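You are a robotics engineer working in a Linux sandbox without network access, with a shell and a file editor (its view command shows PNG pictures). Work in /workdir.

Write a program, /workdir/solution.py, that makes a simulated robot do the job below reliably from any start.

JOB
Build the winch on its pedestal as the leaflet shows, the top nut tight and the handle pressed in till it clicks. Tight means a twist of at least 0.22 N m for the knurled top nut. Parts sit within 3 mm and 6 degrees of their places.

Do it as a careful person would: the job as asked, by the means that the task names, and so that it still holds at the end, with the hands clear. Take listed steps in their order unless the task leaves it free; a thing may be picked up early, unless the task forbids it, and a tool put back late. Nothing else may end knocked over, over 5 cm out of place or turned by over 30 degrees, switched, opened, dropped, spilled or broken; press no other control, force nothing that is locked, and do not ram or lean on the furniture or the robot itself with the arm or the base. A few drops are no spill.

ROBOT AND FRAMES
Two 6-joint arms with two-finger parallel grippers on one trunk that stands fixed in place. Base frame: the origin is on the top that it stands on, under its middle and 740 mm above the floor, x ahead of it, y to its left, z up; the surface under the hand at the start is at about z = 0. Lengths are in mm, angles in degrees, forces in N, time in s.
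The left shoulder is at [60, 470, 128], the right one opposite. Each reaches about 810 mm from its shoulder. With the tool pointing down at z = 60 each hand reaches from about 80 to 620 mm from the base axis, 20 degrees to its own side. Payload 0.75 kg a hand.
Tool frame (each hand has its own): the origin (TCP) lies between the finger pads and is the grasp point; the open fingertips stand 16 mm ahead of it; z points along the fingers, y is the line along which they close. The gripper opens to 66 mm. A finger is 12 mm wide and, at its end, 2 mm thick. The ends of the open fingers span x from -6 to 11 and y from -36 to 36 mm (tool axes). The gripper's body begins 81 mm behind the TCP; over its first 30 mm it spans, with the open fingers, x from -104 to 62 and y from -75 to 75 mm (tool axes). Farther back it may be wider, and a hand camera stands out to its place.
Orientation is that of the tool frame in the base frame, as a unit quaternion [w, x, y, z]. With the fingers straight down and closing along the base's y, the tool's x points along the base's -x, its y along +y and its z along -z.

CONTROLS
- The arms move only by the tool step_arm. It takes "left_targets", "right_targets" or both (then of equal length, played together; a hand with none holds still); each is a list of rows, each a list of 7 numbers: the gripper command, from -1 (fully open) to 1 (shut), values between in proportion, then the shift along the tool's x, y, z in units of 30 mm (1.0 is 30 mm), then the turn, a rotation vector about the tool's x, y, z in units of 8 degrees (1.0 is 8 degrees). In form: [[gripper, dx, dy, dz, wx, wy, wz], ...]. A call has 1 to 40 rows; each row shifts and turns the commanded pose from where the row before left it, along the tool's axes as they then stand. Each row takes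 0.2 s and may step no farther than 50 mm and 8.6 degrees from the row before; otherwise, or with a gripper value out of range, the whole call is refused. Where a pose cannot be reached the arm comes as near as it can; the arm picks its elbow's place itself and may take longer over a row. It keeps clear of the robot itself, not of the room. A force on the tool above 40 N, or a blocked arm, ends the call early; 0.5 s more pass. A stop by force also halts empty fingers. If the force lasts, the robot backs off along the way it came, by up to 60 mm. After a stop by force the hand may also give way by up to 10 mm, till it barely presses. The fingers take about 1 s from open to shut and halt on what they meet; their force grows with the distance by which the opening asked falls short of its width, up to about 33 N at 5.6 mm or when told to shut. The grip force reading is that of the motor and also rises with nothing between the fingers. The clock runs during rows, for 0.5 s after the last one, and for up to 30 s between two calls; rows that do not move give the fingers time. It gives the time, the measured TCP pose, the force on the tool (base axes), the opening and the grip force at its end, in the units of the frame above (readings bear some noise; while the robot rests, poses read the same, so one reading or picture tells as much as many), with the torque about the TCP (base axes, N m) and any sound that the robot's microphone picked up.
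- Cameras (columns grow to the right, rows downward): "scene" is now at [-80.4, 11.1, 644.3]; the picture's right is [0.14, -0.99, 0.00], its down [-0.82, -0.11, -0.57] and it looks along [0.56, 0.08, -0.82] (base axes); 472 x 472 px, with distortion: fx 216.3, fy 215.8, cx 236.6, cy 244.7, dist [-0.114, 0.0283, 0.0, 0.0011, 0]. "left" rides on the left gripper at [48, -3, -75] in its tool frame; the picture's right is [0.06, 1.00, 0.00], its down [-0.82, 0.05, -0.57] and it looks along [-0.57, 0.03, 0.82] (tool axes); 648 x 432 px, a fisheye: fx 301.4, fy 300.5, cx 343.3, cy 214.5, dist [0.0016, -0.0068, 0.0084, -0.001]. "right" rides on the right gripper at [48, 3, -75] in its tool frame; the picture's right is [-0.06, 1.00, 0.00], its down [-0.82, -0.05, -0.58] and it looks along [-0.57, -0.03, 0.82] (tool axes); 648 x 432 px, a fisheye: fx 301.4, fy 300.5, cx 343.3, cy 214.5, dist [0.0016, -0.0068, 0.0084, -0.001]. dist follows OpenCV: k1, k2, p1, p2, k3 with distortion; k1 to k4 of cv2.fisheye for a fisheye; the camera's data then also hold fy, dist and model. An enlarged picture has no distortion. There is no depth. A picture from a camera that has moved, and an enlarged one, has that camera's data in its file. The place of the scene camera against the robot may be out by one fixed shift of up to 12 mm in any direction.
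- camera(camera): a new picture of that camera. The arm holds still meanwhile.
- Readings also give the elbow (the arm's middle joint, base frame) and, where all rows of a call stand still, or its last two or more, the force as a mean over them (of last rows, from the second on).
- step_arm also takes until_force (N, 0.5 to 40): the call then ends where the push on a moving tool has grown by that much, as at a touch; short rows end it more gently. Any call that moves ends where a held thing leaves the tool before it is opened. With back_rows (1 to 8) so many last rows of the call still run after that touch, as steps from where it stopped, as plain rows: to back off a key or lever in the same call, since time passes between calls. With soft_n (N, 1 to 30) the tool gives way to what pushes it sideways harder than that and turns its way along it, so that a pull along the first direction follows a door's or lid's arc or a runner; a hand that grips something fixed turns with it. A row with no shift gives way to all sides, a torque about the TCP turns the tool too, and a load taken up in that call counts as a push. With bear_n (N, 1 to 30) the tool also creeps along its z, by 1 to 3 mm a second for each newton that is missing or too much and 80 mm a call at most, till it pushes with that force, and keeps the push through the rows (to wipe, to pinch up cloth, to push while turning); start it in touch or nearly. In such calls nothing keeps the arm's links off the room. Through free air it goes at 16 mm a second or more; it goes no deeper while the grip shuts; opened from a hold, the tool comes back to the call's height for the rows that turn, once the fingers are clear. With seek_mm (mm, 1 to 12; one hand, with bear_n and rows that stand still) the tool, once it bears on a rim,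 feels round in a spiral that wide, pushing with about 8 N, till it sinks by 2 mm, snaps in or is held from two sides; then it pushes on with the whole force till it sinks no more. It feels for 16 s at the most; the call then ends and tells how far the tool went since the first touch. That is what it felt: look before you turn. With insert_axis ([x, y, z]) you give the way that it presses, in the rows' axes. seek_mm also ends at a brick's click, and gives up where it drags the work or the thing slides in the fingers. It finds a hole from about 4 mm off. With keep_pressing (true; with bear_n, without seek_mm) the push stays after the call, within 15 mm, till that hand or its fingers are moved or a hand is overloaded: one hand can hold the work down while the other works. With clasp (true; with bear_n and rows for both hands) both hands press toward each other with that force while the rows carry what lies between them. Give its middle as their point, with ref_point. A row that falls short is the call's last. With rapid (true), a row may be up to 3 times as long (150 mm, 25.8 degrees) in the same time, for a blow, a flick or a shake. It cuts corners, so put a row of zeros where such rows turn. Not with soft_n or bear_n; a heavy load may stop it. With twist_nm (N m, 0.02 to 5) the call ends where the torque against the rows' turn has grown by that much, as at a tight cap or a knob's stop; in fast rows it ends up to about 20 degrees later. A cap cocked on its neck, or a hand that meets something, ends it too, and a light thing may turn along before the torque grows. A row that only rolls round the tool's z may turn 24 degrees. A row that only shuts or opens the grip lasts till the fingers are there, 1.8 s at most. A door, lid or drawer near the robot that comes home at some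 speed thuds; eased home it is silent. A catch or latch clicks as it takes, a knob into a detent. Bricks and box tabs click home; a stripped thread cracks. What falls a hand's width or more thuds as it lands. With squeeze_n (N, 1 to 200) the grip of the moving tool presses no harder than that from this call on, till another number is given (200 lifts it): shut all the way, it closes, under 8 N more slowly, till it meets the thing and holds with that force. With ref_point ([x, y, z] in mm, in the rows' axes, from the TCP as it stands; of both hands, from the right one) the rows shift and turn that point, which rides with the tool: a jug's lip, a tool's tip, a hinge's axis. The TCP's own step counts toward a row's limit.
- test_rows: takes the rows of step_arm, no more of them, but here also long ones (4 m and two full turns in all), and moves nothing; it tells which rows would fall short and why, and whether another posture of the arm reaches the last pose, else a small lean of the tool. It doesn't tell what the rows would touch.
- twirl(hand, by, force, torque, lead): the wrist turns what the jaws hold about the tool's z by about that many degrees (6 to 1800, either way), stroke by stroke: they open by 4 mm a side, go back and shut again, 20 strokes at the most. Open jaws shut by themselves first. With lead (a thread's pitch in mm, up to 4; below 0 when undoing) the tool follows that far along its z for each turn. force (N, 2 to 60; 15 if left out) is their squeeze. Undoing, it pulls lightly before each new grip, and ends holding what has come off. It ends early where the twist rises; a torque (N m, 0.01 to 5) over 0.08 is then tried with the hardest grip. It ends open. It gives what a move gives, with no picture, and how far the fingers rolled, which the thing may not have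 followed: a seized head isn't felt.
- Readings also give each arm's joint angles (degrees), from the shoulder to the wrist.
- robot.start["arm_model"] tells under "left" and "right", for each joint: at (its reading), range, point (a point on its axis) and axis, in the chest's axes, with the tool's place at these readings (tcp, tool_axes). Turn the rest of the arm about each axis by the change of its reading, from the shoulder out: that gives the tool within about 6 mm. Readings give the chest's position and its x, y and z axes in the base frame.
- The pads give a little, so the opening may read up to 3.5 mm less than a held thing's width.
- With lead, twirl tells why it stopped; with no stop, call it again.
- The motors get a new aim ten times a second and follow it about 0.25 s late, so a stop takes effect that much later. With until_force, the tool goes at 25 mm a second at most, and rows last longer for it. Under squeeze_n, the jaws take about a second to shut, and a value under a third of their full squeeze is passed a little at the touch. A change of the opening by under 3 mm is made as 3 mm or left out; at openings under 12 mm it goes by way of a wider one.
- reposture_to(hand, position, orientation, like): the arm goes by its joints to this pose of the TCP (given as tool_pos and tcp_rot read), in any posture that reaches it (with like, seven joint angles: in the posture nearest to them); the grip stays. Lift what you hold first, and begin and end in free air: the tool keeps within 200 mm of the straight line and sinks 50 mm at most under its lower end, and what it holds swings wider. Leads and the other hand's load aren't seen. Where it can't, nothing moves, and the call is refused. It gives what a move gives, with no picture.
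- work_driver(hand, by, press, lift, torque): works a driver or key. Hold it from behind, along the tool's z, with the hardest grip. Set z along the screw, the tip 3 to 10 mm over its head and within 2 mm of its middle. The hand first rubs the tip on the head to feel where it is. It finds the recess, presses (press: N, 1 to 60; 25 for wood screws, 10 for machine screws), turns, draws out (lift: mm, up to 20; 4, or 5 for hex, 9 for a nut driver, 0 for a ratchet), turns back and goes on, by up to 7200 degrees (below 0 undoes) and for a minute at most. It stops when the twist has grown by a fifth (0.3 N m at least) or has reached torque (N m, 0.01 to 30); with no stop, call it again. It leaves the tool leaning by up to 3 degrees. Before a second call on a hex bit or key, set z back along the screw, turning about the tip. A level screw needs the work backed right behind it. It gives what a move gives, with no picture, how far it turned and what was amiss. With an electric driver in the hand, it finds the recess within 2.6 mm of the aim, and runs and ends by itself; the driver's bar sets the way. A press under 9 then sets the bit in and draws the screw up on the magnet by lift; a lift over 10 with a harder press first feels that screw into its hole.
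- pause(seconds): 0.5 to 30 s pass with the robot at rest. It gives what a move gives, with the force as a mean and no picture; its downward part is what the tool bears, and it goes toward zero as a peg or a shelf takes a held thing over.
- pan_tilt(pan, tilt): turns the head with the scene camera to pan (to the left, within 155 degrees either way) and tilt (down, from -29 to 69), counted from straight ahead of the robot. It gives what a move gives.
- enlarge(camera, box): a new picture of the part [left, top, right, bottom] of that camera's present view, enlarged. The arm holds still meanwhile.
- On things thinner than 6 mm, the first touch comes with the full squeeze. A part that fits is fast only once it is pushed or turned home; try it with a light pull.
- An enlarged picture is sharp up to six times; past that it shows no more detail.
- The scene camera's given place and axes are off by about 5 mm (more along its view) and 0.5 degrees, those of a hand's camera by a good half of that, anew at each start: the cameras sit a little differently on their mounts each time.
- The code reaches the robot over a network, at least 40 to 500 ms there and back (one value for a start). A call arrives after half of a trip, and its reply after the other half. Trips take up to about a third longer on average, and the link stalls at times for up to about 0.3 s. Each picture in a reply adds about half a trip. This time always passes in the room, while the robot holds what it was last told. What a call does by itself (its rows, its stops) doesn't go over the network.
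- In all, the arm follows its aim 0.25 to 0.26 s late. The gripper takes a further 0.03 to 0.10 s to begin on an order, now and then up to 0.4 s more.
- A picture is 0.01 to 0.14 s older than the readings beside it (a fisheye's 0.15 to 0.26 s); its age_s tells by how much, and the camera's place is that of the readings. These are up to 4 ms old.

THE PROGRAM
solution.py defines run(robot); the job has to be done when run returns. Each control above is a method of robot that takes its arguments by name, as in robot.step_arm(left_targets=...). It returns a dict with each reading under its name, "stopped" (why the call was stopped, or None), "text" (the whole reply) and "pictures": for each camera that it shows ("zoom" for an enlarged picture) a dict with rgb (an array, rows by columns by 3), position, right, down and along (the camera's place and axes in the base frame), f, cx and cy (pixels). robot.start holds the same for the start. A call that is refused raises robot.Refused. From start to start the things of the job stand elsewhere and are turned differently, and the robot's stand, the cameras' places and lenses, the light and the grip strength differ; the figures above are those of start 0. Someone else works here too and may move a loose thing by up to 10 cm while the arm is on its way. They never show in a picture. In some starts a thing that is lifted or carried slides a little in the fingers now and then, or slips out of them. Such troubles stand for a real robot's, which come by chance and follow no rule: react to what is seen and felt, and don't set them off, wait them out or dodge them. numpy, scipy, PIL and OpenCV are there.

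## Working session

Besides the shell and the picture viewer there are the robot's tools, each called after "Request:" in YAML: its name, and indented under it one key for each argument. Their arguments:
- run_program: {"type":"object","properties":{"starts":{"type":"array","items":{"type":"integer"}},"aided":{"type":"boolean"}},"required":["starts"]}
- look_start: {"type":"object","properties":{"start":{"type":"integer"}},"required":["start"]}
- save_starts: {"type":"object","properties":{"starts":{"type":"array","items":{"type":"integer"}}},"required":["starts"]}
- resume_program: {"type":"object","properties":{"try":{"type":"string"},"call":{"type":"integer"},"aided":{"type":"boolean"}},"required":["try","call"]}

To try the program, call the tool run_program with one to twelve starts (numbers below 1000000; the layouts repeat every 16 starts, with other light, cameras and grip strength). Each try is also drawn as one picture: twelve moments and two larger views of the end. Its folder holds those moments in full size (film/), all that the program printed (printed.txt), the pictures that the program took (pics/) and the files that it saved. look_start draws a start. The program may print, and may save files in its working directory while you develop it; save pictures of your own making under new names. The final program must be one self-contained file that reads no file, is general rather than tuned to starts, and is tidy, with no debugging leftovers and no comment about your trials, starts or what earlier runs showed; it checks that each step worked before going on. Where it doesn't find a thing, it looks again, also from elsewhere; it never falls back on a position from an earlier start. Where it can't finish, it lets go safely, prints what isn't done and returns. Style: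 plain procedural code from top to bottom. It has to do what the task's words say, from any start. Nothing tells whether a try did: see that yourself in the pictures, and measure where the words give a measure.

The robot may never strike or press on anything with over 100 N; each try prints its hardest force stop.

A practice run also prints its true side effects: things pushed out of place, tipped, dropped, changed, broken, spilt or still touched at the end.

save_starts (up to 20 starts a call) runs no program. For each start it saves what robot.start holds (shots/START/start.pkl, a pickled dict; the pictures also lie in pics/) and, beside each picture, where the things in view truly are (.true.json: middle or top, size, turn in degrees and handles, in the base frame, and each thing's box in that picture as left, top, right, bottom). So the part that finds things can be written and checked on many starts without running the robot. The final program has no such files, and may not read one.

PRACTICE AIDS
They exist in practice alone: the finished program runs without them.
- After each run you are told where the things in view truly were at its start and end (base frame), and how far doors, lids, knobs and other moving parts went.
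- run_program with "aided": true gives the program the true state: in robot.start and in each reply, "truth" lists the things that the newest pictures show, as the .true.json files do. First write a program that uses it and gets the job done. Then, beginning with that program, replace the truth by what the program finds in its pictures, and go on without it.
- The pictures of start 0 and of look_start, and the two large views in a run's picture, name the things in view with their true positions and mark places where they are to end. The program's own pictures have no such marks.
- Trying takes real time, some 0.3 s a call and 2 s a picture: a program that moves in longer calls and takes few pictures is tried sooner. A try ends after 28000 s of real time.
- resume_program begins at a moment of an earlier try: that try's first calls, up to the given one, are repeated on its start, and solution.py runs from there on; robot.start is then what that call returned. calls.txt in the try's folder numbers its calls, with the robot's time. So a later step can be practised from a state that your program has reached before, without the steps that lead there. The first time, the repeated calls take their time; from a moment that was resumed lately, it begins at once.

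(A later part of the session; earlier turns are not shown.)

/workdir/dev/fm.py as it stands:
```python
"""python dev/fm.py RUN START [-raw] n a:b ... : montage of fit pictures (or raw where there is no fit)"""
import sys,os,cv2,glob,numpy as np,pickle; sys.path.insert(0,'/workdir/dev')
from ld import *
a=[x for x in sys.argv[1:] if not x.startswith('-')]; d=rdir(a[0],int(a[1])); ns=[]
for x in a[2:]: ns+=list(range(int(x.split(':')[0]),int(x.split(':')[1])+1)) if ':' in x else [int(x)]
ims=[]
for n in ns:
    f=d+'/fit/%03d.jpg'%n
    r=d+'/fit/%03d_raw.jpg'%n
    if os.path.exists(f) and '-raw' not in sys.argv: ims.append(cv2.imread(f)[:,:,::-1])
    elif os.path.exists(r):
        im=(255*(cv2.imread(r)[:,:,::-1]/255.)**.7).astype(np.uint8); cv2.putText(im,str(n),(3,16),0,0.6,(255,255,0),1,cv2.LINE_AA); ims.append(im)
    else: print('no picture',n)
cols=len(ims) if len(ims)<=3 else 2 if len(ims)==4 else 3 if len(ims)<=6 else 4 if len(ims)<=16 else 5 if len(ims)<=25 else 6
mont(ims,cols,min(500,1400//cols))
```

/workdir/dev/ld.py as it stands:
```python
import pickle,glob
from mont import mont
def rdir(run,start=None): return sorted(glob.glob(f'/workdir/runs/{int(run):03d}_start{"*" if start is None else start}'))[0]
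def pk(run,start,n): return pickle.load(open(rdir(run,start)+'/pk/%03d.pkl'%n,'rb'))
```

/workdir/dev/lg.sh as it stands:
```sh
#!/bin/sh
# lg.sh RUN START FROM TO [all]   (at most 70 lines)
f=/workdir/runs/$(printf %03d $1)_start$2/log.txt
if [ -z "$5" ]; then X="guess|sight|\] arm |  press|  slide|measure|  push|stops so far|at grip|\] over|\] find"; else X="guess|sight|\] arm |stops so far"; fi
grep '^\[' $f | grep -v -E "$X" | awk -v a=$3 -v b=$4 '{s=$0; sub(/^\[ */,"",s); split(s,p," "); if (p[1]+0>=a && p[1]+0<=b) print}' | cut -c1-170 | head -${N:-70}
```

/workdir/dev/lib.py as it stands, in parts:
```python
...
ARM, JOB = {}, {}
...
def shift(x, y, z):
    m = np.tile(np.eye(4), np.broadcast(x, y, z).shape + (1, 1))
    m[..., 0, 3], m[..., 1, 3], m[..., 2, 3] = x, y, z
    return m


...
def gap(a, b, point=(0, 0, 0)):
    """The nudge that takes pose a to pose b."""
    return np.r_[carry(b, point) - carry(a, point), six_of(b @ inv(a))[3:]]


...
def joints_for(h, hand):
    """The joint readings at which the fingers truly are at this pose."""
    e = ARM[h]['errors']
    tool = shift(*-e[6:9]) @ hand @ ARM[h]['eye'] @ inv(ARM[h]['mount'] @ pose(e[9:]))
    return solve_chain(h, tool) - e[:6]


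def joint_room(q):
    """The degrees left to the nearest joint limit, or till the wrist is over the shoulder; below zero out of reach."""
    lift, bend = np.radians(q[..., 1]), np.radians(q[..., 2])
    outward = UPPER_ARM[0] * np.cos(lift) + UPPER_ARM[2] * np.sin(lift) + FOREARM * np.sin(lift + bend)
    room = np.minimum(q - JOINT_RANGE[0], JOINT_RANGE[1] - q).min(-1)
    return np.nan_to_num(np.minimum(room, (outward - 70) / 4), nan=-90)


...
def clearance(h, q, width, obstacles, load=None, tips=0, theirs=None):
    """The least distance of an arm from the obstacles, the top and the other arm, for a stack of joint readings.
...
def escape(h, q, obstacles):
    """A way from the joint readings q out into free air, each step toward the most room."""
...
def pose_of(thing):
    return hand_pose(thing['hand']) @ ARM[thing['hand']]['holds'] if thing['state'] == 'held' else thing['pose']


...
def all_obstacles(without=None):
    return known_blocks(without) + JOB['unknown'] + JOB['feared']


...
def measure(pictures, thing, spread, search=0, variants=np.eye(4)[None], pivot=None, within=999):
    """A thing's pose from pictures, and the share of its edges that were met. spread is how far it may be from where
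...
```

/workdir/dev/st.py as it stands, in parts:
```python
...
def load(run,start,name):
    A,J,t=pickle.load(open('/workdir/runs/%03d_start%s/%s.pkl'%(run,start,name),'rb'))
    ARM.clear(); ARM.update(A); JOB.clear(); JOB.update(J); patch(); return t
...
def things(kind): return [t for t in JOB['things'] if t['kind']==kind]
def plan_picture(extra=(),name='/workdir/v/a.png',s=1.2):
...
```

Request:
run_program:
  starts: [56,57,58,59,60,61,62,63]
  aided: true

```text
start 56: the program ran to its end; ended at 1039 s after 539 calls; force stops 0; side effects: none; picture: runs/050_start56/film.png
truly, at the start (base frame, mm): gear pin middle [434.0, -210.0, 15.0], turned 99.0 degrees; gear middle [335.0, -80.0, 6.0], turned -84.0 degrees; gear pin middle [213.0, -59.0, 15.0], turned -95.0 degrees; gear middle [350.0, -320.0, 6.0], turned 149.0 degrees; pawl middle [314.0, -162.0, 7.0], turned -128.0 degrees; pawl middle [391.0, -234.0, 7.0], turned -167.0 degrees; pawl middle [283.0, 116.0, 7.0], turned -44.0 degrees; pawl middle [450.0, -91.0, 7.0], turned -72.0 degrees; drum washer middle [494.0, -186.0, 14.0], turned -91.0 degrees; roller cage middle [221.0, 97.0, 12.0], turned 148.0 degrees; roller cage middle [245.0, -119.0, 12.0], turned 93.0 degrees; spacer middle [147.0, -178.0, 5.0], turned 114.0 degrees; drum middle [386.0, 292.0, 50.0], turned -98.0 degrees; deep jaw middle [294.0, 514.0, 17.0], turned 79.0 degrees; stripper ring middle [253.0, 195.0, 5.0], turned 82.0 degrees; flat jaw middle [94.0, 272.0, 8.0], turned 87.0 degrees
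truly, at the end (base frame, mm): gear pin middle [381.0, 65.0, 40.0], turned 39.0 degrees; gear middle [380.0, 136.0, 43.0], turned -135.0 degrees; gear pin middle [380.0, 135.0, 40.0], turned -169.0 degrees; gear middle [381.0, 65.0, 43.0], turned -67.0 degrees; pawl middle [410.0, 122.0, 40.0], turned 141.0 degrees; pawl middle [350.0, 79.0, 40.0], turned -39.0 degrees; pawl middle [283.0, 116.0, 7.0], turned -44.0 degrees; pawl middle [450.0, -91.0, 7.0], turned -72.0 degrees; drum washer middle [494.0, -186.0, 14.0], turned -91.0 degrees; roller cage middle [221.0, 97.0, 12.0], turned 148.0 degrees; roller cage middle [245.0, -119.0, 12.0], turned 93.0 degrees; spacer middle [147.0, -178.0, 5.0], turned 114.0 degrees; drum middle [386.0, 292.0, 50.0], turned -98.0 degrees; deep jaw middle [294.0, 514.0, 17.0], turned 79.0 degrees; stripper ring middle [253.0, 195.0, 5.0], turned 82.0 degrees; flat jaw middle [94.0, 272.0, 8.0], turned 87.0 degrees
Not done: the fingers did not shut well on the washer. Still to fit: washer, cage, spacer, cage, drum, pawl, pawl, deep jaw, ring, flat jaw, feeder, nut, spindle, handle.
done 6 real 558 s troubles ['692 the fingers did not shut well on the washer', '724 the fingers did not shut well on the washer', '750 the fingers did not shut well on the washer', '782 the fingers did not shut well on the washer', '817 the fingers did not shut well on the washer', '844 the fingers did not shut well on the washer', '873 the fingers did not shut well on the washer', '912 the fingers did not shut well on the washer', '949 the fingers did not shut well on the washer', '982 the fingers did not shut well on the washer', '1009 the fingers did not shut well on the washer', '1034 the fingers did not shut well on the washer']

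start 57: the program ran to its end; ended at 2070 s after 1136 calls; force stops 0; side effects: none; picture: runs/050_start57/film.png
truly, at the start (base frame, mm): gear pin middle [150.0, -329.0, 15.0], turned 145.0 degrees; gear middle [293.0, -71.0, 6.0], turned -67.0 degrees; gear pin middle [236.0, -2.0, 15.0], turned -79.0 degrees; gear middle [88.0, 50.0, 6.0], turned 179.0 degrees; pawl middle [144.0, 47.0, 7.0], turned -3.0 degrees; pawl middle [389.0, 99.0, 7.0], turned -1.0 degrees; pawl middle [175.0, -183.0, 7.0], turned 47.0 degrees; pawl middle [94.0, -111.0, 7.0], turned -178.0 degrees; drum washer middle [395.0, -204.0, 15.0], turned -90.0 degrees; roller cage middle [-2.0, 175.0, 12.0], turned 152.0 degrees; roller cage middle [141.0, 205.0, 12.0], turned -90.0 degrees; spacer middle [202.0, -241.0, 5.0], turned -47.0 degrees; drum middle [299.0, 341.0, 50.0], turned 116.0 degrees; deep jaw middle [376.0, 565.0, 17.0], turned -50.0 degrees; stripper ring middle [147.0, 283.0, 5.0], turned -96.0 degrees; flat jaw middle [18.0, 276.0, 8.0], turned -14.0 degrees
truly, at the end (base frame, mm): gear pin middle [280.0, 65.0, 40.0], turned -68.0 degrees; gear middle [280.0, 135.0, 43.0], turned -135.0 degrees; gear pin middle [280.0, 135.0, 40.0], turned 148.0 degrees; gear middle [281.0, 65.0, 43.0], turned 113.0 degrees; pawl middle [310.0, 122.0, 40.0], turned 141.0 degrees; pawl middle [254.0, 100.0, 128.0], turned -89.0 degrees; pawl middle [250.0, 78.0, 40.0], turned -39.0 degrees; pawl middle [306.0, 100.0, 128.0], turned 90.0 degrees; drum washer middle [280.0, 100.0, 54.0], turned 164.0 degrees; roller cage middle [280.0, 100.0, 69.0], turned -114.0 degrees; roller cage middle [280.0, 100.0, 103.0], turned -166.0 degrees; spacer middle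 [280.0, 100.0, 86.0], turned 92.0 degrees; drum middle [280.0, 100.0, 76.0], turned 90.0 degrees; deep jaw middle [280.0, 100.0, 134.0], turned -11.0 degrees; stripper ring middle [280.0, 100.0, 145.0], turned -141.0 degrees; flat jaw middle [280.0, 100.0, 158.0], turned -31.0 degrees
done 20 real 1083 s troubles ['513 the pawl is not where it was', '1278 the ring slipped out']

start 58: the program ran to its end; ended at 2329 s after 1221 calls; force stops 0; side effects: none; picture: runs/050_start58/film.png
truly, at the start (base frame, mm): gear pin middle [574.0, 21.0, 15.0], turned 56.0 degrees; gear middle [103.0, -134.0, 6.0], turned -62.0 degrees; gear middle [201.0, -220.0, 6.0], turned -155.0 degrees; pawl middle [173.0, -144.0, 7.0], turned 62.0 degrees; pawl middle [541.0, 12.0, 7.0], turned 121.0 degrees; pawl middle [243.0, -102.0, 7.0], turned -163.0 degrees; pawl middle [267.0, -152.0, 7.0], turned -20.0 degrees; drum washer middle [495.0, -204.0, 15.0], turned -90.0 degrees; roller cage middle [397.0, -34.0, 12.0], turned 75.0 degrees; roller cage middle [286.0, -40.0, 12.0], turned -14.0 degrees; spacer middle [659.0, -141.0, 5.0], turned -147.0 degrees; drum middle [373.0, 320.0, 50.0], turned -158.0 degrees; deep jaw middle [383.0, 465.0, 17.0], turned -83.0 degrees; stripper ring middle [137.0, 95.0, 5.0], turned 26.0 degrees; flat jaw middle [183.0, 249.0, 8.0], turned -114.0 degrees; feeder arm middle [523.0, -337.0, 5.0], turned 53.0 degrees
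truly, at the end (base frame, mm): roller cage middle [380.0, 100.0, 103.0], turned 16.0 degrees; drum middle [381.0, 100.0, 76.0], turned 87.0 degrees; deep jaw middle [380.0, 100.0, 134.0], turned 148.0 degrees; stripper ring middle [381.0, 101.0, 145.0], turned -104.0 degrees; flat jaw middle [380.0, 100.0, 158.0], turned -152.0 degrees; feeder arm middle [363.0, 100.0, 170.0], turned -90.0 degrees; spindle middle [380.0, 100.0, 145.0], turned -115.0 degrees; knurled top nut middle [380.0, 100.0, 181.0], turned -140.0 degrees; lock-in handle middle [381.0, 3.0, 252.0], turned -90.0 degrees
done 20 real 1176 s troubles ['1250 the pawl slipped out']

start 59: the program ran to its end; ended at 2257 s after 1144 calls; force stops 0; side effects: none; picture: runs/050_start59/film.png
truly, at the start (base frame, mm): gear pin middle [594.0, -118.0, 15.0], turned -150.0 degrees; gear middle [355.0, -220.0, 6.0], turned 137.0 degrees; gear pin middle [406.0, -64.0, 15.0], turned -59.0 degrees; gear middle [263.0, -294.0, 6.0], turned -3.0 degrees; pawl middle [231.0, 80.0, 7.0], turned -32.0 degrees; pawl middle [182.0, 296.0, 7.0], turned 172.0 degrees; pawl middle [520.0, -24.0, 7.0], turned 174.0 degrees; pawl middle [240.0, 1.0, 7.0], turned 150.0 degrees; drum washer middle [445.0, -154.0, 15.0], turned -90.0 degrees; roller cage middle [211.0, -137.0, 12.0], turned 18.0 degrees; roller cage middle [79.0, 94.0, 12.0], turned 74.0 degrees; spacer middle [224.0, -64.0, 5.0], turned 78.0 degrees; drum middle [351.0, 353.0, 50.0], turned -94.0 degrees; deep jaw middle [341.0, 576.0, 17.0], turned -44.0 degrees; stripper ring middle [190.0, 219.0, 5.0], turned 150.0 degrees; flat jaw middle [45.0, 238.0, 8.0], turned 116.0 degrees
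truly, at the end (base frame, mm): gear middle [329.0, 185.0, 43.0], turned -45.0 degrees; gear middle [330.0, 114.0, 43.0], turned 0.0 degrees; pawl middle [305.0, 150.0, 128.0], turned -90.0 degrees; pawl middle [301.0, 128.0, 40.0], turned -38.0 degrees; pawl middle [359.0, 172.0, 40.0], turned 141.0 degrees; roller cage middle [330.0, 150.0, 69.0], turned 30.0 degrees; roller cage middle [330.0, 150.0, 103.0], turned -57.0 degrees; spacer middle [330.0, 150.0, 86.0], turned 107.0 degrees; drum middle [331.0, 150.0, 76.0], turned -90.0 degrees; deep jaw middle [330.0, 150.0, 134.0], turned 98.0 degrees; stripper ring middle [330.0, 150.0, 145.0], turned 93.0 degrees; flat jaw middle [330.0, 150.0, 158.0], turned 99.0 degrees; feeder arm middle [314.0, 150.0, 170.0], turned -89.0 degrees; spindle middle [330.0, 150.0, 145.0], turned -137.0 degrees; knurled top nut middle [330.0, 150.0, 181.0], turned -10.0 degrees; lock-in handle middle [326.0, 53.0, 252.0], turned -92.0 degrees
done 20 real 1170 s troubles []

start 60: the program ran to its end; ended at 2229 s after 1207 calls; force stops 0; side effects: none; picture: runs/050_start60/film.png
truly, at the start (base frame, mm): gear pin middle [212.0, -218.0, 15.0], turned 6.0 degrees; gear middle [205.0, -91.0, 6.0], turned -28.0 degrees; gear pin middle [506.0, 216.0, 15.0], turned 131.0 degrees; gear middle [148.0, -322.0, 6.0], turned 105.0 degrees; pawl middle [478.0, 124.0, 7.0], turned 125.0 degrees; pawl middle [386.0, -66.0, 7.0], turned 148.0 degrees; pawl middle [373.0, -150.0, 7.0], turned 149.0 degrees; pawl middle [527.0, -184.0, 7.0], turned -75.0 degrees; drum washer middle [445.0, -204.0, 15.0], turned -90.0 degrees; roller cage middle [273.0, -52.0, 12.0], turned 149.0 degrees; roller cage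 middle [192.0, 9.0, 12.0], turned -82.0 degrees; spacer middle [333.0, -226.0, 5.0], turned -80.0 degrees; drum middle [350.0, 246.0, 50.0], turned 125.0 degrees; deep jaw middle [258.0, 430.0, 17.0], turned -91.0 degrees; stripper ring middle [145.0, 157.0, 5.0], turned 158.0 degrees; flat jaw middle [189.0, 582.0, 8.0], turned -49.0 degrees
truly, at the end (base frame, mm): gear pin middle [330.0, 66.0, 40.0], turned -147.0 degrees; gear middle [329.0, 135.0, 43.0], turned -45.0 degrees; gear pin middle [330.0, 135.0, 40.0], turned 55.0 degrees; gear middle [330.0, 66.0, 43.0], turned -91.0 degrees; pawl middle [304.0, 100.0, 128.0], turned -92.0 degrees; pawl middle [359.0, 122.0, 40.0], turned 140.0 degrees; pawl middle [300.0, 78.0, 40.0], turned -39.0 degrees; roller cage middle [330.0, 100.0, 69.0], turned -174.0 degrees; roller cage middle [330.0, 100.0, 103.0], turned -154.0 degrees; spacer middle [330.0, 100.0, 86.0], turned -123.0 degrees; drum middle [330.0, 99.0, 76.0], turned 87.0 degrees; deep jaw middle [330.0, 99.0, 134.0], turned 88.0 degrees; stripper ring middle [330.0, 99.0, 145.0], turned -52.0 degrees; flat jaw middle [330.0, 100.0, 158.0], turned 98.0 degrees; feeder arm middle [313.0, 100.0, 170.0], turned -90.0 degrees; spindle middle [330.0, 100.0, 145.0], turned 0.0 degrees
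done 20 real 1122 s troubles []

start 61: the program ran to its end; ended at 2314 s after 1212 calls; force stops 0; side effects: none; picture: runs/050_start61/film.png
truly, at the start (base frame, mm): gear pin middle [508.0, -152.0, 15.0], turned -169.0 degrees; gear middle [317.0, -79.0, 6.0], turned 126.0 degrees; gear middle [216.0, -279.0, 6.0], turned -65.0 degrees; pawl middle [224.0, -232.0, 7.0], turned -37.0 degrees; pawl middle [216.0, -4.0, 7.0], turned -52.0 degrees; pawl middle [145.0, -237.0, 7.0], turned -59.0 degrees; pawl middle [170.0, -332.0, 7.0], turned 167.0 degrees; drum washer middle [443.0, -257.0, 15.0], turned -90.0 degrees; roller cage middle [133.0, -8.0, 12.0], turned -158.0 degrees; roller cage middle [360.0, -305.0, 12.0], turned 170.0 degrees; spacer middle [541.0, -321.0, 5.0], turned 173.0 degrees; drum middle [309.0, 367.0, 50.0], turned 7.0 degrees; deep jaw middle [543.0, 385.0, 17.0], turned -179.0 degrees; stripper ring middle [331.0, 239.0, 5.0], turned 159.0 degrees; flat jaw middle [34.0, 268.0, 8.0], turned 54.0 degrees; feeder arm middle [238.0, -148.0, 5.0], turned -4.0 degrees
truly, at the end (base frame, mm): gear middle [330.0, 85.0, 43.0], turned 45.0 degrees; gear middle [330.0, 15.0, 43.0], turned 158.0 degrees; pawl middle [357.0, 50.0, 128.0], turned 91.0 degrees; pawl middle [360.0, 72.0, 40.0], turned 141.0 degrees; pawl middle [304.0, 48.0, 128.0], turned -89.0 degrees; pawl middle [300.0, 28.0, 40.0], turned -39.0 degrees; drum washer middle [330.0, 50.0, 54.0], turned -130.0 degrees; roller cage middle [330.0, 50.0, 103.0], turned 119.0 degrees; roller cage middle [330.0, 50.0, 69.0], turned -105.0 degrees; drum middle [330.0, 49.0, 76.0], turned 91.0 degrees; deep jaw middle [330.0, 50.0, 134.0], turned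 157.0 degrees; stripper ring middle [331.0, 49.0, 145.0], turned -82.0 degrees; flat jaw middle [330.0, 50.0, 158.0], turned 25.0 degrees; feeder arm middle [313.0, 50.0, 170.0], turned -89.0 degrees; spindle middle [330.0, 50.0, 145.0], turned 16.0 degrees; knurled top nut middle [330.0, 50.0, 181.0], turned 62.0 degrees
done 20 real 1217 s troubles ['439 the pawl is not under the hand', '2047 no clear way for the left arm']

start 62: the program ran to its end; ended at 2573 s after 1353 calls; force stops 0; side effects: none; picture: runs/050_start62/film.png
truly, at the start (base frame, mm): gear pin middle [501.0, 93.0, 4.0], turned 170.0 degrees; gear middle [527.0, -77.0, 6.0], turned -149.0 degrees; gear pin middle [273.0, -8.0, 15.0], turned -23.0 degrees; gear middle [274.0, -267.0, 6.0], turned 58.0 degrees; pawl middle [284.0, -454.0, 7.0], turned 63.0 degrees; pawl middle [347.0, -167.0, 7.0], turned -90.0 degrees; pawl middle [405.0, -245.0, 7.0], turned 23.0 degrees; pawl middle [115.0, -70.0, 7.0], turned -101.0 degrees; drum washer middle [495.0, -304.0, 15.0], turned -90.0 degrees; roller cage middle [218.0, -39.0, 12.0], turned 169.0 degrees; roller cage middle [363.0, -455.0, 12.0], turned -42.0 degrees; spacer middle [275.0, -135.0, 5.0], turned 104.0 degrees; drum middle [364.0, 193.0, 50.0], turned -80.0 degrees; deep jaw middle [326.0, 346.0, 17.0], turned -84.0 degrees; stripper ring middle [85.0, 175.0, 5.0], turned 173.0 degrees; flat jaw middle [184.0, 338.0, 8.0], turned -104.0 degrees
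truly, at the end (base frame, mm): gear pin middle [380.0, -34.0, 40.0], turned -170.0 degrees; gear middle [379.0, 36.0, 43.0], turned -179.0 degrees; drum middle [381.0, 0.0, 76.0], turned -92.0 degrees; deep jaw middle [380.0, 0.0, 134.0], turned 25.0 degrees; stripper ring middle [381.0, 0.0, 145.0], turned -162.0 degrees; flat jaw middle [380.0, 1.0, 158.0], turned 104.0 degrees; feeder arm middle [363.0, 1.0, 170.0], turned -90.0 degrees; spindle middle [380.0, 0.0, 145.0], turned -61.0 degrees; knurled top nut middle [380.0, 0.0, 181.0], turned -133.0 degrees; lock-in handle middle [380.0, -97.0, 252.0], turned -90.0 degrees
done 20 real 1265 s troubles ['244 the handle is not where it was', '1696 the flat jaw slipped out']

start 63: the program ran to its end; ended at 2111 s after 1118 calls; force stops 0; side effects: none; picture: runs/050_start63/film.png
truly, at the start (base frame, mm): gear pin middle [539.0, 72.0, 15.0], turned -13.0 degrees; gear middle [495.0, 12.0, 6.0], turned -112.0 degrees; gear pin middle [552.0, -175.0, 15.0], turned -176.0 degrees; gear middle [262.0, -164.0, 6.0], turned -155.0 degrees; pawl middle [318.0, -145.0, 7.0], turned -52.0 degrees; pawl middle [263.0, 67.0, 7.0], turned -36.0 degrees; pawl middle [169.0, -198.0, 7.0], turned 98.0 degrees; pawl middle [510.0, -56.0, 7.0], turned 167.0 degrees; drum washer middle [495.0, -304.0, 15.0], turned -90.0 degrees; roller cage middle [476.0, -399.0, 12.0], turned -129.0 degrees; roller cage middle [215.0, -424.0, 12.0], turned -155.0 degrees; spacer middle [235.0, -47.0, 5.0], turned 64.0 degrees; drum middle [353.0, 197.0, 50.0], turned -94.0 degrees; deep jaw middle [407.0, 324.0, 17.0], turned -83.0 degrees; stripper ring middle [134.0, 13.0, 5.0], turned 82.0 degrees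; flat jaw middle [175.0, 305.0, 8.0], turned -120.0 degrees
truly, at the end (base frame, mm): gear pin middle [380.0, 35.0, 40.0], turned -125.0 degrees; gear middle [380.0, -34.0, 43.0], turned -113.0 degrees; pawl middle [409.0, 22.0, 40.0], turned 141.0 degrees; pawl middle [354.0, -1.0, 128.0], turned -90.0 degrees; drum middle [380.0, -1.0, 76.0], turned -90.0 degrees; deep jaw middle [380.0, 0.0, 134.0], turned -173.0 degrees; stripper ring middle [379.0, 0.0, 145.0], turned -24.0 degrees; flat jaw middle [380.0, 0.0, 158.0], turned 98.0 degrees; feeder arm middle [363.0, 0.0, 170.0], turned -90.0 degrees; spindle middle [380.0, 0.0, 145.0], turned -15.0 degrees; knurled top nut middle [380.0, 0.0, 181.0], turned 68.0 degrees; lock-in handle middle [379.0, -97.0, 253.0], turned -90.0 degrees
done 20 real 1047 s troubles []
```

```bash
cd /workdir; N=45 dev/lg.sh 50 56 665 850 all | grep -v -E "press|slide" | cut -c1-150; grep "find washer" runs/050_start56/log.txt
```

```text
[ 672  437 p113] measure washer [-1.17 -0.93 -0.56  0.07  0.51 -0.17] 0.75 178 refined
[ 672  437 p113] closely washer 0.75 [-1.17 -0.93 -0.56  0.07  0.51 -0.17]
[ 676  439 p114] measure washer [-0.1  -0.22 -0.3   0.08  0.02 -0.01] 0.82 178 refined
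[ 687  442 p114] at grip 4 [ 0.34  0.32  0.73  0.16 -0.16 -0.1 ]
[ 689  442 p114] gripped washer 55.6 30.4 [ 0.9   0.2   0.81  0.16 -0.29 -0.3 ]
[ 692  443 p114] TROUBLE the fingers did not shut well on the washer 
[ 692  443 p114] STATE trouble692 t=692.30
[ 696  445 p114] PLAN washer [ 498.48 -183.83   10.7 ] right lean -40 score 17.0 {'seat_spin': 240.0, 'release': 2.0} 
[ 704  448 p115] measure washer [ 0.48 -0.31  0.12 -0.05  0.43 -0.14] 0.88 179 refined
[ 704  448 p115] closely washer 0.88 [ 0.48 -0.31  0.12 -0.05  0.43 -0.14]
[ 709  450 p116] measure washer [ 0.51  0.22 -0.43  0.22 -0.47  0.17] 0.89 190 refined
[ 719  452 p116] at grip 3 [ 0.09 -0.32 -0.36 -0.49 -0.05  0.02]
[ 720  452 p116] gripped washer 56.0 30.3 [ 0.68 -0.19 -0.54 -0.48 -0.21 -0.01]
[ 724  453 p116] TROUBLE the fingers did not shut well on the washer 
[ 724  453 p116] STATE trouble724 t=724.30
[ 728  456 p116] PLAN washer [ 499.48 -183.91   10.39] right lean 40 score 17.5 {'seat_spin': 75.0, 'release': 50.0} 
[ 734  458 p117] measure washer [-0.7   0.21  0.41 -0.03  0.21 -0.07] 0.75 178 refined
[ 734  458 p117] closely washer 0.75 [-0.7   0.21  0.41 -0.03  0.21 -0.07]
[ 737  459 p118] measure washer [-0.3   0.    0.1  -0.13 -0.08  0.03] 0.81 178 refined
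[ 745  461 p118] at grip 2 [ 0.65 -0.28  0.03 -0.07  0.02  0.2 ]
[ 747  461 p118] gripped washer 56.0 29.8 [ 1.09 -0.16  0.05 -0.14 -0.04  0.1 ]
[ 750  462 p118] TROUBLE the fingers did not shut well on the washer 
[ 750  462 p118] STATE trouble750 t=750.50
[ 754  465 p118] PLAN washer [ 498.46 -183.71   10.9 ] right lean 45 score 14.2 {'seat_spin': 90.0, 'release': 2.0} 
[ 760  467 p119] measure washer [-0.08 -0.02 -0.1  -0.06  0.22 -0.07] 0.74 178 refined
[ 760  467 p119] closely washer 0.74 [-0.08 -0.02 -0.1  -0.06  0.22 -0.07]
[ 764  468 p120] measure washer [ 0.29 -0.04  0.01  0.11 -0.24  0.08] 0.81 178 refined
[ 777  471 p120] at grip 5 [-0.3   0.08 -0.11  0.76  0.3  -0.15]
[ 779  472 p120] gripped washer 55.6 30.0 [ 0.85  0.04 -0.53  0.69  0.07 -0.2 ]
[ 782  472 p120] TROUBLE the fingers did not shut well on the washer 
[ 782  472 p120] STATE trouble782 t=782.60
[ 786  476 p120] PLAN washer [ 498.67 -183.76   10.81] right lean -40 score 11.2 {'seat_spin': 240.0, 'release': 2.0} 
[ 794  478 p121] measure washer [ 0.6  -0.33  0.04 -0.13  0.2  -0.06] 0.9 178 refined
[ 794  478 p121] closely washer 0.9 [ 0.6  -0.33  0.04 -0.13  0.2  -0.06]
[ 799  480 p122] measure washer [-0.06 -0.1  -0.23  0.12 -0.19  0.06] 0.89 190 refined
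[ 812  483 p122] at grip 5 [ 0.72  0.27  0.37  0.45  0.21 -0.05]
[ 814  484 p122] gripped washer 56.0 29.8 [ 0.98  0.15  0.46  0.29  0.2  -0.05]
[ 817  484 p122] TROUBLE the fingers did not shut well on the washer 
[ 817  484 p122] STATE trouble817 t=817.30
[ 821  487 p122] PLAN washer [ 499.21 -184.19   10.63] right lean 40 score 11.3 {'seat_spin': 75.0, 'release': 50.0} 
[ 827  489 p123] measure washer [-0.59  0.44  0.06 -0.29 -0.11  0.04] 0.86 178 refined
[ 827  489 p123] closely washer 0.86 [-0.59  0.44  0.06 -0.29 -0.11  0.04]
[ 831  490 p124] measure washer [-0.23 -0.08  0.27  0.25  0.1  -0.03] 0.84 178 refined
[ 839  492 p124] at grip 3 [ 0.27 -0.2  -0.04 -0.32  0.    0.01]
[ 840  493 p124] gripped washer 55.8 29.5 [ 1.17 -0.23 -0.2  -0.31 -0.15 -0.02]
[ 209  250 p78] find washer [ 499.78 -181.92   13.94] 18.27 0.65
```

```bash
cd /workdir && python dev/fm.py 50 56 112 113 114 115 116 117; grep -h "gripped washer" runs/0[45]*/log.txt | awk '{print $6}' | sort -n | uniq -c | tr '\n' ' '; grep -h "find washer" runs/04[0-9]*/log.txt runs/05*/log.txt | awk '{print $(NF-1)}' | sort -n | tr '\n' ' '
```

```text
     56 washer       1 48.6       2 48.8       1 55.8       1 56.0 0.0 0.0 0.0 0.0 0.0 0.0 0.0 0.0 0.0 0.0 0.0 0.0 0.0 0.0 0.0 0.0 0.0 0.0 0.0 0.0 0.0 0.0 0.0 0.0 0.0 0.0 0.0 0.0 0.0 0.0 0.0 0.0 0.0 0.0 0.0 0.0 0.0 0.0 0.0 0.0 0.0 0.0 0.0 0.0 0.0 0.0 0.0 0.0 0.0 0.0 0.0 0.0 0.0 0.0 0.0 0.0 0.0 0.0 0.0 0.0 0.0 0.0 0.0 0.0 0.0 0.0 0.0 0.0 0.0 0.0 0.0 0.0 0.0 17.63 17.83 18.15 18.23 18.27 
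```

View /workdir/v/a.png

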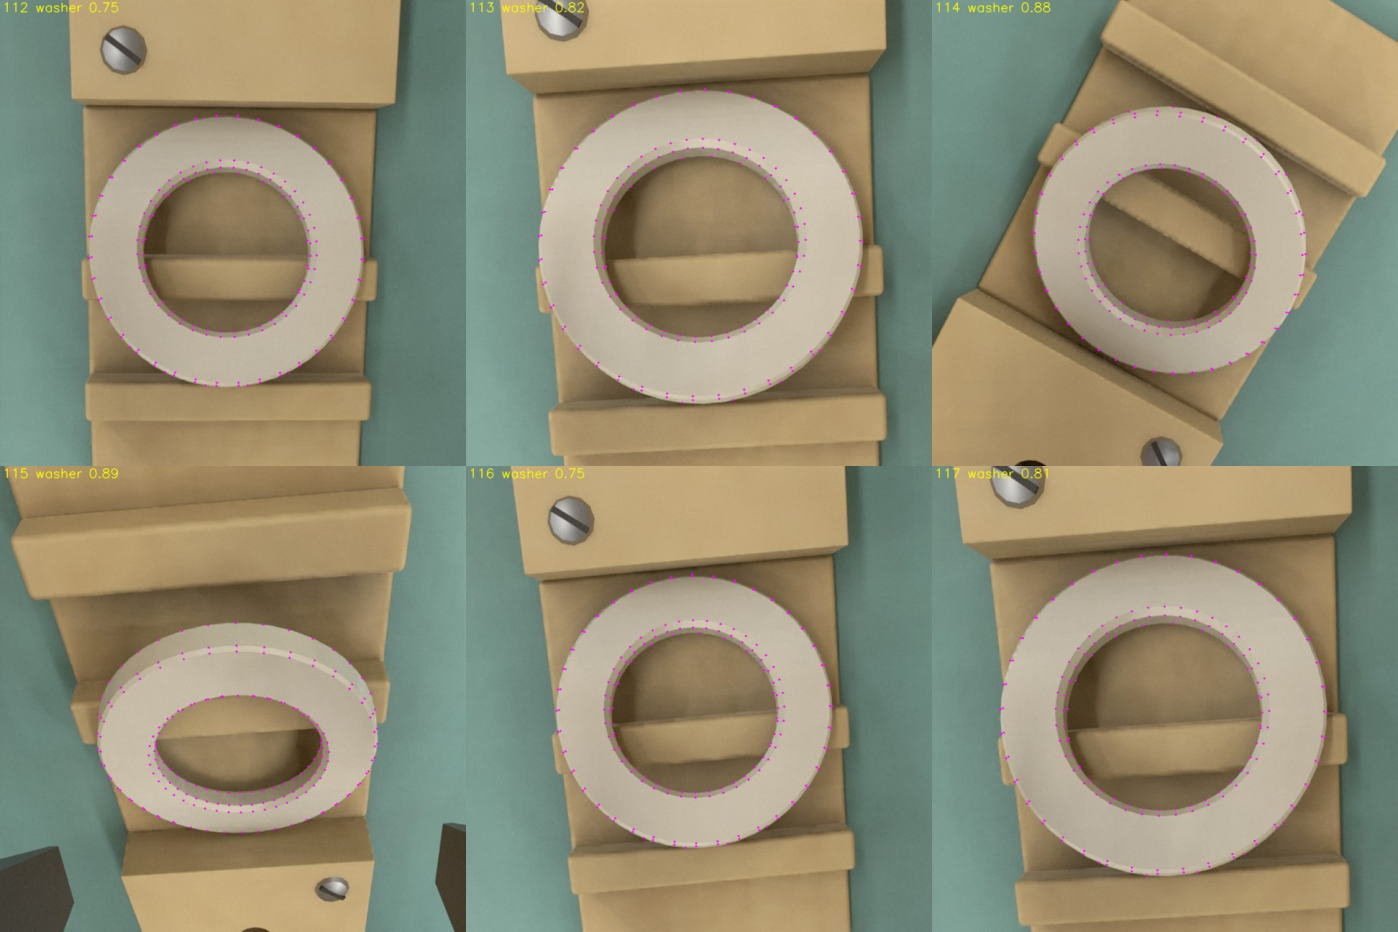

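```bash
cd /workdir && for f in $(grep -l -E "find washer.* 1[78]\.[0-9]+ " runs/04*/log.txt); do echo $f; grep -E "PLAN washer|gripped washer" $f | cut -c1-130 | head -4; done; for s in 57 61 62; do echo == $s; grep -B6 -A3 -E "TROUBLE (the pawl is not|no clear|the handle is not)" runs/050_start$s/log.txt | grep -v guess | cut -c1-150; done
```

```text
runs/040_start8/log.txt
[ 664  539 p172] PLAN washer [ 500.89 -187.77   11.71] right lean 45 score 20.6 {'seat_spin': 90.0, 'release': 2.0} 
[ 687  547 p174] gripped washer 47.9 32.9 [-1.27 -0.26  0.32  0.11  0.28 -0.18]
runs/042_start24/log.txt
[ 689  462 p110] PLAN washer [ 488.93 -186.27   11.62] right lean 45 score 20.2 {'seat_spin': 90.0, 'release': 2.0} 
[ 721  472 p112] gripped washer 48.0 28.1 [-0.53  0.12  0.04 -0.09 -0.06 -0.12]
runs/046_start40/log.txt
runs/047_start40/log.txt
== 57
[ 502  390 p105] STATE step05 t=502.50
[ 502  391 p105] PLAN pawl [ 183.7  -178.48    0.04] right lean 35 score 26.4 {'seat_spin': 0.0, 'release': 1.0} 
[ 511  394 p106] measure pawl [ -5.32  -1.96   0.02   0.    -0.   159.  ] 0.0 82 refined
[ 511  394 p106] closely pawl 0.0 [ -5.32  -1.96   0.02   0.    -0.   159.  ]
[ 513  396 p107] measure pawl [  1.98 -11.07  -0.21  -0.     0.   -98.95] 0.0 82 refined
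[ 513  396 p107] closely pawl 0.0 [  1.98 -11.07  -0.21  -0.     0.   -98.95]
[ 513  396 p107] TROUBLE the pawl is not where it was 
[ 513  396 p107] STATE trouble513 t=513.80
[ 534  418 p121] measure pawl [-0.14  0.14 -0.11  1.6   1.19 -0.64] 0.7 164 any_pose
[ 534  419 p121] measure pawl [-0.04  0.1  -1.02 -0.    0.   -0.06] 0.71 164 <genexpr>
== 61
[ 423  359 p100] inspect gear True [ 0.73 -0.22 -0.47 -0.    0.   -0.15]
[ 423  359 p100] STATE step04 t=423.90
[ 423  360 p100] PLAN pawl [213.72  -5.14   0.09] left lean 35 score 25.7 {'seat_spin': 0.0, 'release': 1.0} 
[ 435  363 p101] measure pawl [-0.67  2.16 -1.1   0.   -0.   -1.6 ] 0.84 82 refined
[ 435  363 p101] closely pawl 0.84 [-0.67  2.16 -1.1   0.   -0.   -1.6 ]
[ 439  365 p102] measure pawl [ 1.24  2.05  0.3   0.    0.   -1.13] 0.02 82 refined
[ 439  365 p102] TROUBLE the pawl is not under the hand 
[ 439  365 p102] STATE trouble439 t=439.30
[ 478  401 p116] measure pawl [ 0.2   0.32 -0.18  4.55 -0.42  0.35] 0.63 164 any_pose
[ 478  402 p116] measure pawl [-0.49 -0.1  -3.36 -0.   -0.   -0.13] 0.6 164 <genexpr>
--
[2024 1073 p227] measure handle [ 0.37  0.06 -1.03  2.81  0.36  0.6 ] 0.61 602 refined
[2024 1073 p227] measure handle [ 0.4   0.12 -1.26  3.16  0.29  0.6 ] 0.63 601 refined
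[2024 1073 p227] closely handle 0.63 [ 0.4   0.13 -1.3   3.2   0.28  0.6 ]
[2037 1076 p228] measure handle [ 0.76 -0.78  0.06  0.28 -0.67  0.13] 0.61 178 refined
[2044 1078 p228] at grip 2 [ 0.4  -0.15 -0.56  0.46 -0.31  0.16]
[2045 1078 p228] gripped handle 29.8 31.0 [ 0.31 -0.46 -0.56  0.37 -0.23  0.08]
[2047 1088 p228] TROUBLE no clear way for the left arm 
[2047 1088 p228] STATE trouble2047 t=2047.70
[2056 1091 p229] measure handle [ 0.35  0.24 -1.76  1.77 -0.35  0.62] 0.6 133 gauge_hold
[2062 1093 p229]   slide [-1.2  -0.06 -1.85  0.26  0.19 -0.37] [-0.5, -0.1, -2.1]
== 62
[ 244  283 p81] measure handle [  8.83   0.98   4.98  -3.74 -39.79  -1.38] 0.24 680 refined
[ 244  283 p81] measure handle [  0.57  -2.82   6.01  -1.28 -28.01  -9.93] 0.17 695 refined
[ 244  283 p81] measure handle [ 11.95   6.82  -5.71  -1.47 -33.64   3.88] 0.15 700 refined
[ 244  283 p81] measure handle [  9.44   1.16   7.48  -1.9  -36.66  -1.95] 0.26 667 refined
[ 244  283 p81] measure handle [  9.14   1.38   4.47  -1.83 -35.77  -1.47] 0.22 673 refined
[ 244  283 p81] closely handle 0.29 [  7.33   4.56   6.48  -1.41 -35.53  -3.67]
[ 244  283 p81] TROUBLE the handle is not where it was 
[ 244  283 p81] STATE trouble244 t=244.80
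[ 263  297 p93] find handle [573.47 255.09  28.74] 92.39 0.89
[ 268  299 p94] closely handle 0 [0. 0. 0. 0. 0. 0.]
```

```bash
cd /workdir && N=40 dev/lg.sh 50 61 2000 2200 | cut -c1-160; echo; N=30 dev/lg.sh 50 62 150 300 | cut -c1-160; grep "find handle" runs/050_start62/log.txt
```

```text
[2022 1062 p226] closely handle 0 [ 0.  0.  0. -0.  0. -0.]
[2024 1073 p227] closely handle 0.63 [ 0.4   0.13 -1.3   3.2   0.28  0.6 ]
[2045 1078 p228] gripped handle 29.8 31.0 [ 0.31 -0.46 -0.56  0.37 -0.23  0.08]
[2047 1088 p228] TROUBLE no clear way for the left arm 
[2047 1088 p228] STATE trouble2047 t=2047.70
[2075 1112 p229] PLAN handle [454.61 144.24  13.58] left lean -75 score 89.5 {} [ 230.51 -165.51]
[2095 1117 p230] closely handle 0 [ 0.  0.  0.  0. -0. -0.]
[2097 1126 p231] closely handle 0.6 [-0.86  0.8   1.4  -3.06  1.02 -1.16]
[2118 1131 p232] gripped handle 29.8 30.9 [ 0.21 -0.21 -0.51  0.18  0.07  0.02]
[2144 1152 p233] PLAN handle [ 231.97 -165.13   16.  ] right lean 78 score 46.4 {'seat_spin': -30.0, 'release': 2.0} 
[2163 1157 p234] closely handle 0 [0. 0. 0. 0. 0. 0.]
[2166 1160 p235] closely handle 0.6 [ 1.63 -2.35 -2.55  2.23 -2.89  1.29]
[2181 1165 p236] gripped handle 12.4 31.1 [ 0.18  0.17 -0.63  0.22  0.58 -0.15]

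[ 195  260 p78] strange 6 ['leaflet', 'rack', 'stand'] []
[ 235  268 p79] closely handle 0 [ 0.  0.  0. -0.  0. -0.]
[ 237  274 p80] closely handle 0.16 [ 31.97  26.86 -24.    -7.09  -9.76  70.03]
[ 244  283 p81] closely handle 0.29 [  7.33   4.56   6.48  -1.41 -35.53  -3.67]
[ 244  283 p81] TROUBLE the handle is not where it was 
[ 244  283 p81] STATE trouble244 t=244.80
[ 268  299 p94] closely handle 0 [0. 0. 0. 0. 0. 0.]
[ 271  303 p95] closely handle 0.31 [-6.07  1.92  5.66  0.94 -1.58 -0.23]
[ 277  308 p96] closely handle 0.76 [ 0.8   0.29 -4.98 -4.18  3.27 -3.13]
[ 277  308 p96] STATE step00 t=277.60
[ 277  308 p96] PLAN pin [265.59  -9.28   0.16] left lean 35 score 32.2 {'seat_spin': 240.0, 'release': 1.0} 
[ 288  312 p97] closely pin 0.87 [-0.95 -0.76  1.4  -0.    0.    0.  ]
[ 298  315 p98] gripped pin 6.4 29.5 [ 0.26 -0.02 -0.65  0.02 -0.19  0.04]
[ 195  193 p78] find handle [574.55 255.77  26.64] 92.52 1.04
[ 263  297 p93] find handle [573.47 255.09  28.74] 92.39 0.89
```

```bash
cd /workdir && python dev/fm.py 50 62 -raw 78 79 80 93 94; cp v/a.png v/b.png; cat > /tmp/d5.py <<'EOF'
exec(open('/workdir/dev/st.py').read())
load(50,61,'trouble2047')
h='left'; arm=ARM[h]
print(arm['q'].round(), joint_room(arm['q']), clearance(h,arm['q'],arm['width'],all_obstacles(),arm['load']))
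print(pose_of(arm['thing']).round(2)); pl=JOB['tried'][-1]; print(pl['relay'].round(2))
goal=joints_for(h, shift(0, 0, 35) @ pl['relay'] @ inv(arm['holds'])); print(goal.round(), joint_room(goal), clearance(h,goal,arm['width'],all_obstacles(),arm['load']))
for q in (arm['q'],goal):
    e=escape(h,q,all_obstacles()); print(len(e),e[-1].round(),clearance(h,e[-1],arm['width'],all_obstacles(),arm['load']))
plan_picture()
EOF
python /tmp/d5.py
```

```text
[ 57.   7. 115.  -3.  62. 155.] 19.368439565128824 [23.67]
[[ -0.99  -0.01  -0.12 453.12]
 [ -0.12  -0.1    0.99 145.7 ]
 [ -0.03   1.     0.09  46.14]
 [  0.     0.     0.     1.  ]]
[[  0.71   0.    -0.71  74.49]
 [ -0.71   0.    -0.71 140.51]
 [  0.     1.     0.    16.  ]
 [  0.     0.     0.     1.  ]]
[ 79.  39.  63.   1.  78. -57.] 28.984132231325425 [35.32]
2 [ 56.   5. 116.  -3.  63. 154.] [35.67]
1 [ 79.  39.  63.   1.  78. -57.] [35.32]
```

View /workdir/v/b.png

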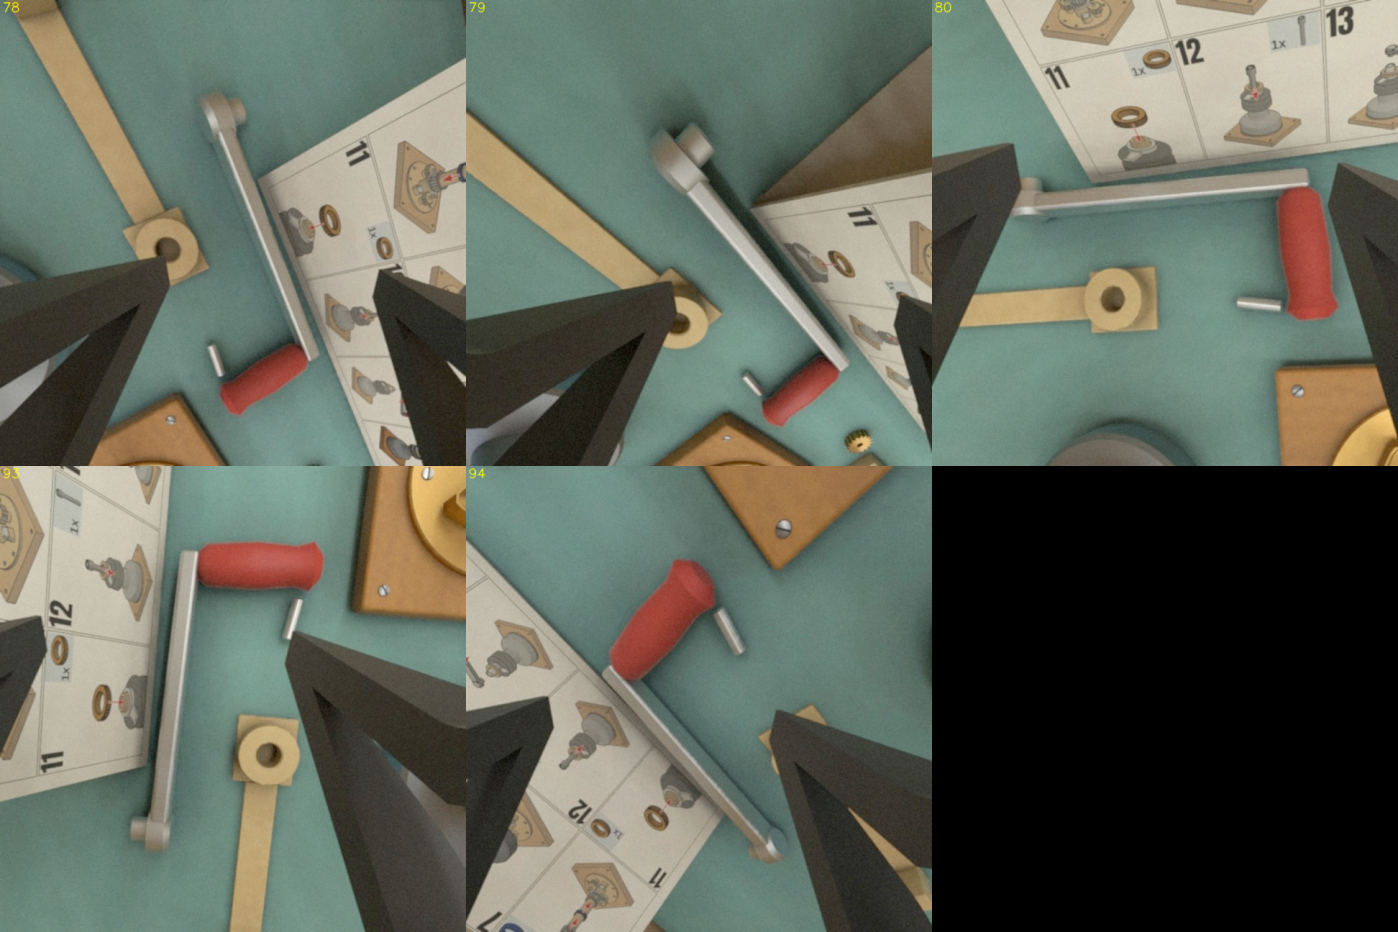

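```bash
cd /workdir && cat > /tmp/d6.py <<'EOF'
exec(open('/workdir/dev/st.py').read())
DBG['log']=open('/dev/null','w'); DBG['t0']=0; DBG['draw']=True
load(50,62,'step00'); good=things('handle')[0]['pose']
load(50,62,'trouble244'); t=things('handle')[0]; t['state']='loose'
print('prior vs good',gap(good,t['pose'],(100,0,30)))
P={n:pickle.load(open('/workdir/runs/050_start62/pk/%03d.pkl'%n,'rb')) for n in (78,79,80,93,94,95)}
ims=[]
for n in P:
    p=P[n]; f,s=measure([p],dict(t,pose=good),[10,10,10,4,4,4],10); print(n,p['q'].round(),gap(good,f,(100,0,30)),round(s,2)); ims.append(cv2.resize(p['drawn'],(460,460)))
cv2.imwrite('/workdir/v/a.png',np.vstack([np.hstack(ims[:3]),np.hstack(ims[3:])]))
for pair in((78,79),(79,80),(93,94),(94,95)):
    f,s=measure([P[n] for n in pair],dict(t,pose=good),[10,10,10,4,4,4],10); print(pair,gap(good,f,(100,0,30)),round(s,2))
EOF
python /tmp/d6.py
```

```text
prior vs good [-2.18  0.15  7.72  2.53 -3.52  2.68]
78 [ 41.  34.  53. -22.  84. -71.] [ 0.09  0.98 -0.8  -2.01 -0.19 -0.06] 0.73
79 [  20.   38.   46.   13.   82. -108.] [ 0.32 -0.58 -1.16  0.28 -0.32  1.07] 0.58
80 [  51.   37.   43.  -34.   82. -141.] [-0.44 -0.87  3.43 -1.37  0.23  0.07] 0.7
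93 [ 23.  42.  38.  30.  83. 115.] [ 1.46  1.33  1.93 -4.13 -1.17  0.4 ] 0.56
94 [41. 34. 55.  1. 76. 85.] [-0.43  0.16  0.58 -0.16 -0.37  0.15] 0.81
95 [17. 20. 84. 49. 62. 38.] [-0.36  0.71  1.35  0.23 -0.54  0.16] 0.73
(78, 79) [ 0.29 -0.42 -0.86  0.94  0.19  1.04] 0.63
(79, 80) [ 0.46  0.4   0.27  0.64 -0.12  0.8 ] 0.5
(93, 94) [-0.14 -0.04  0.03 -0.35 -0.25  0.02] 0.61
(94, 95) [-0.17  0.13  0.4   0.01 -0.43  0.12] 0.77
```

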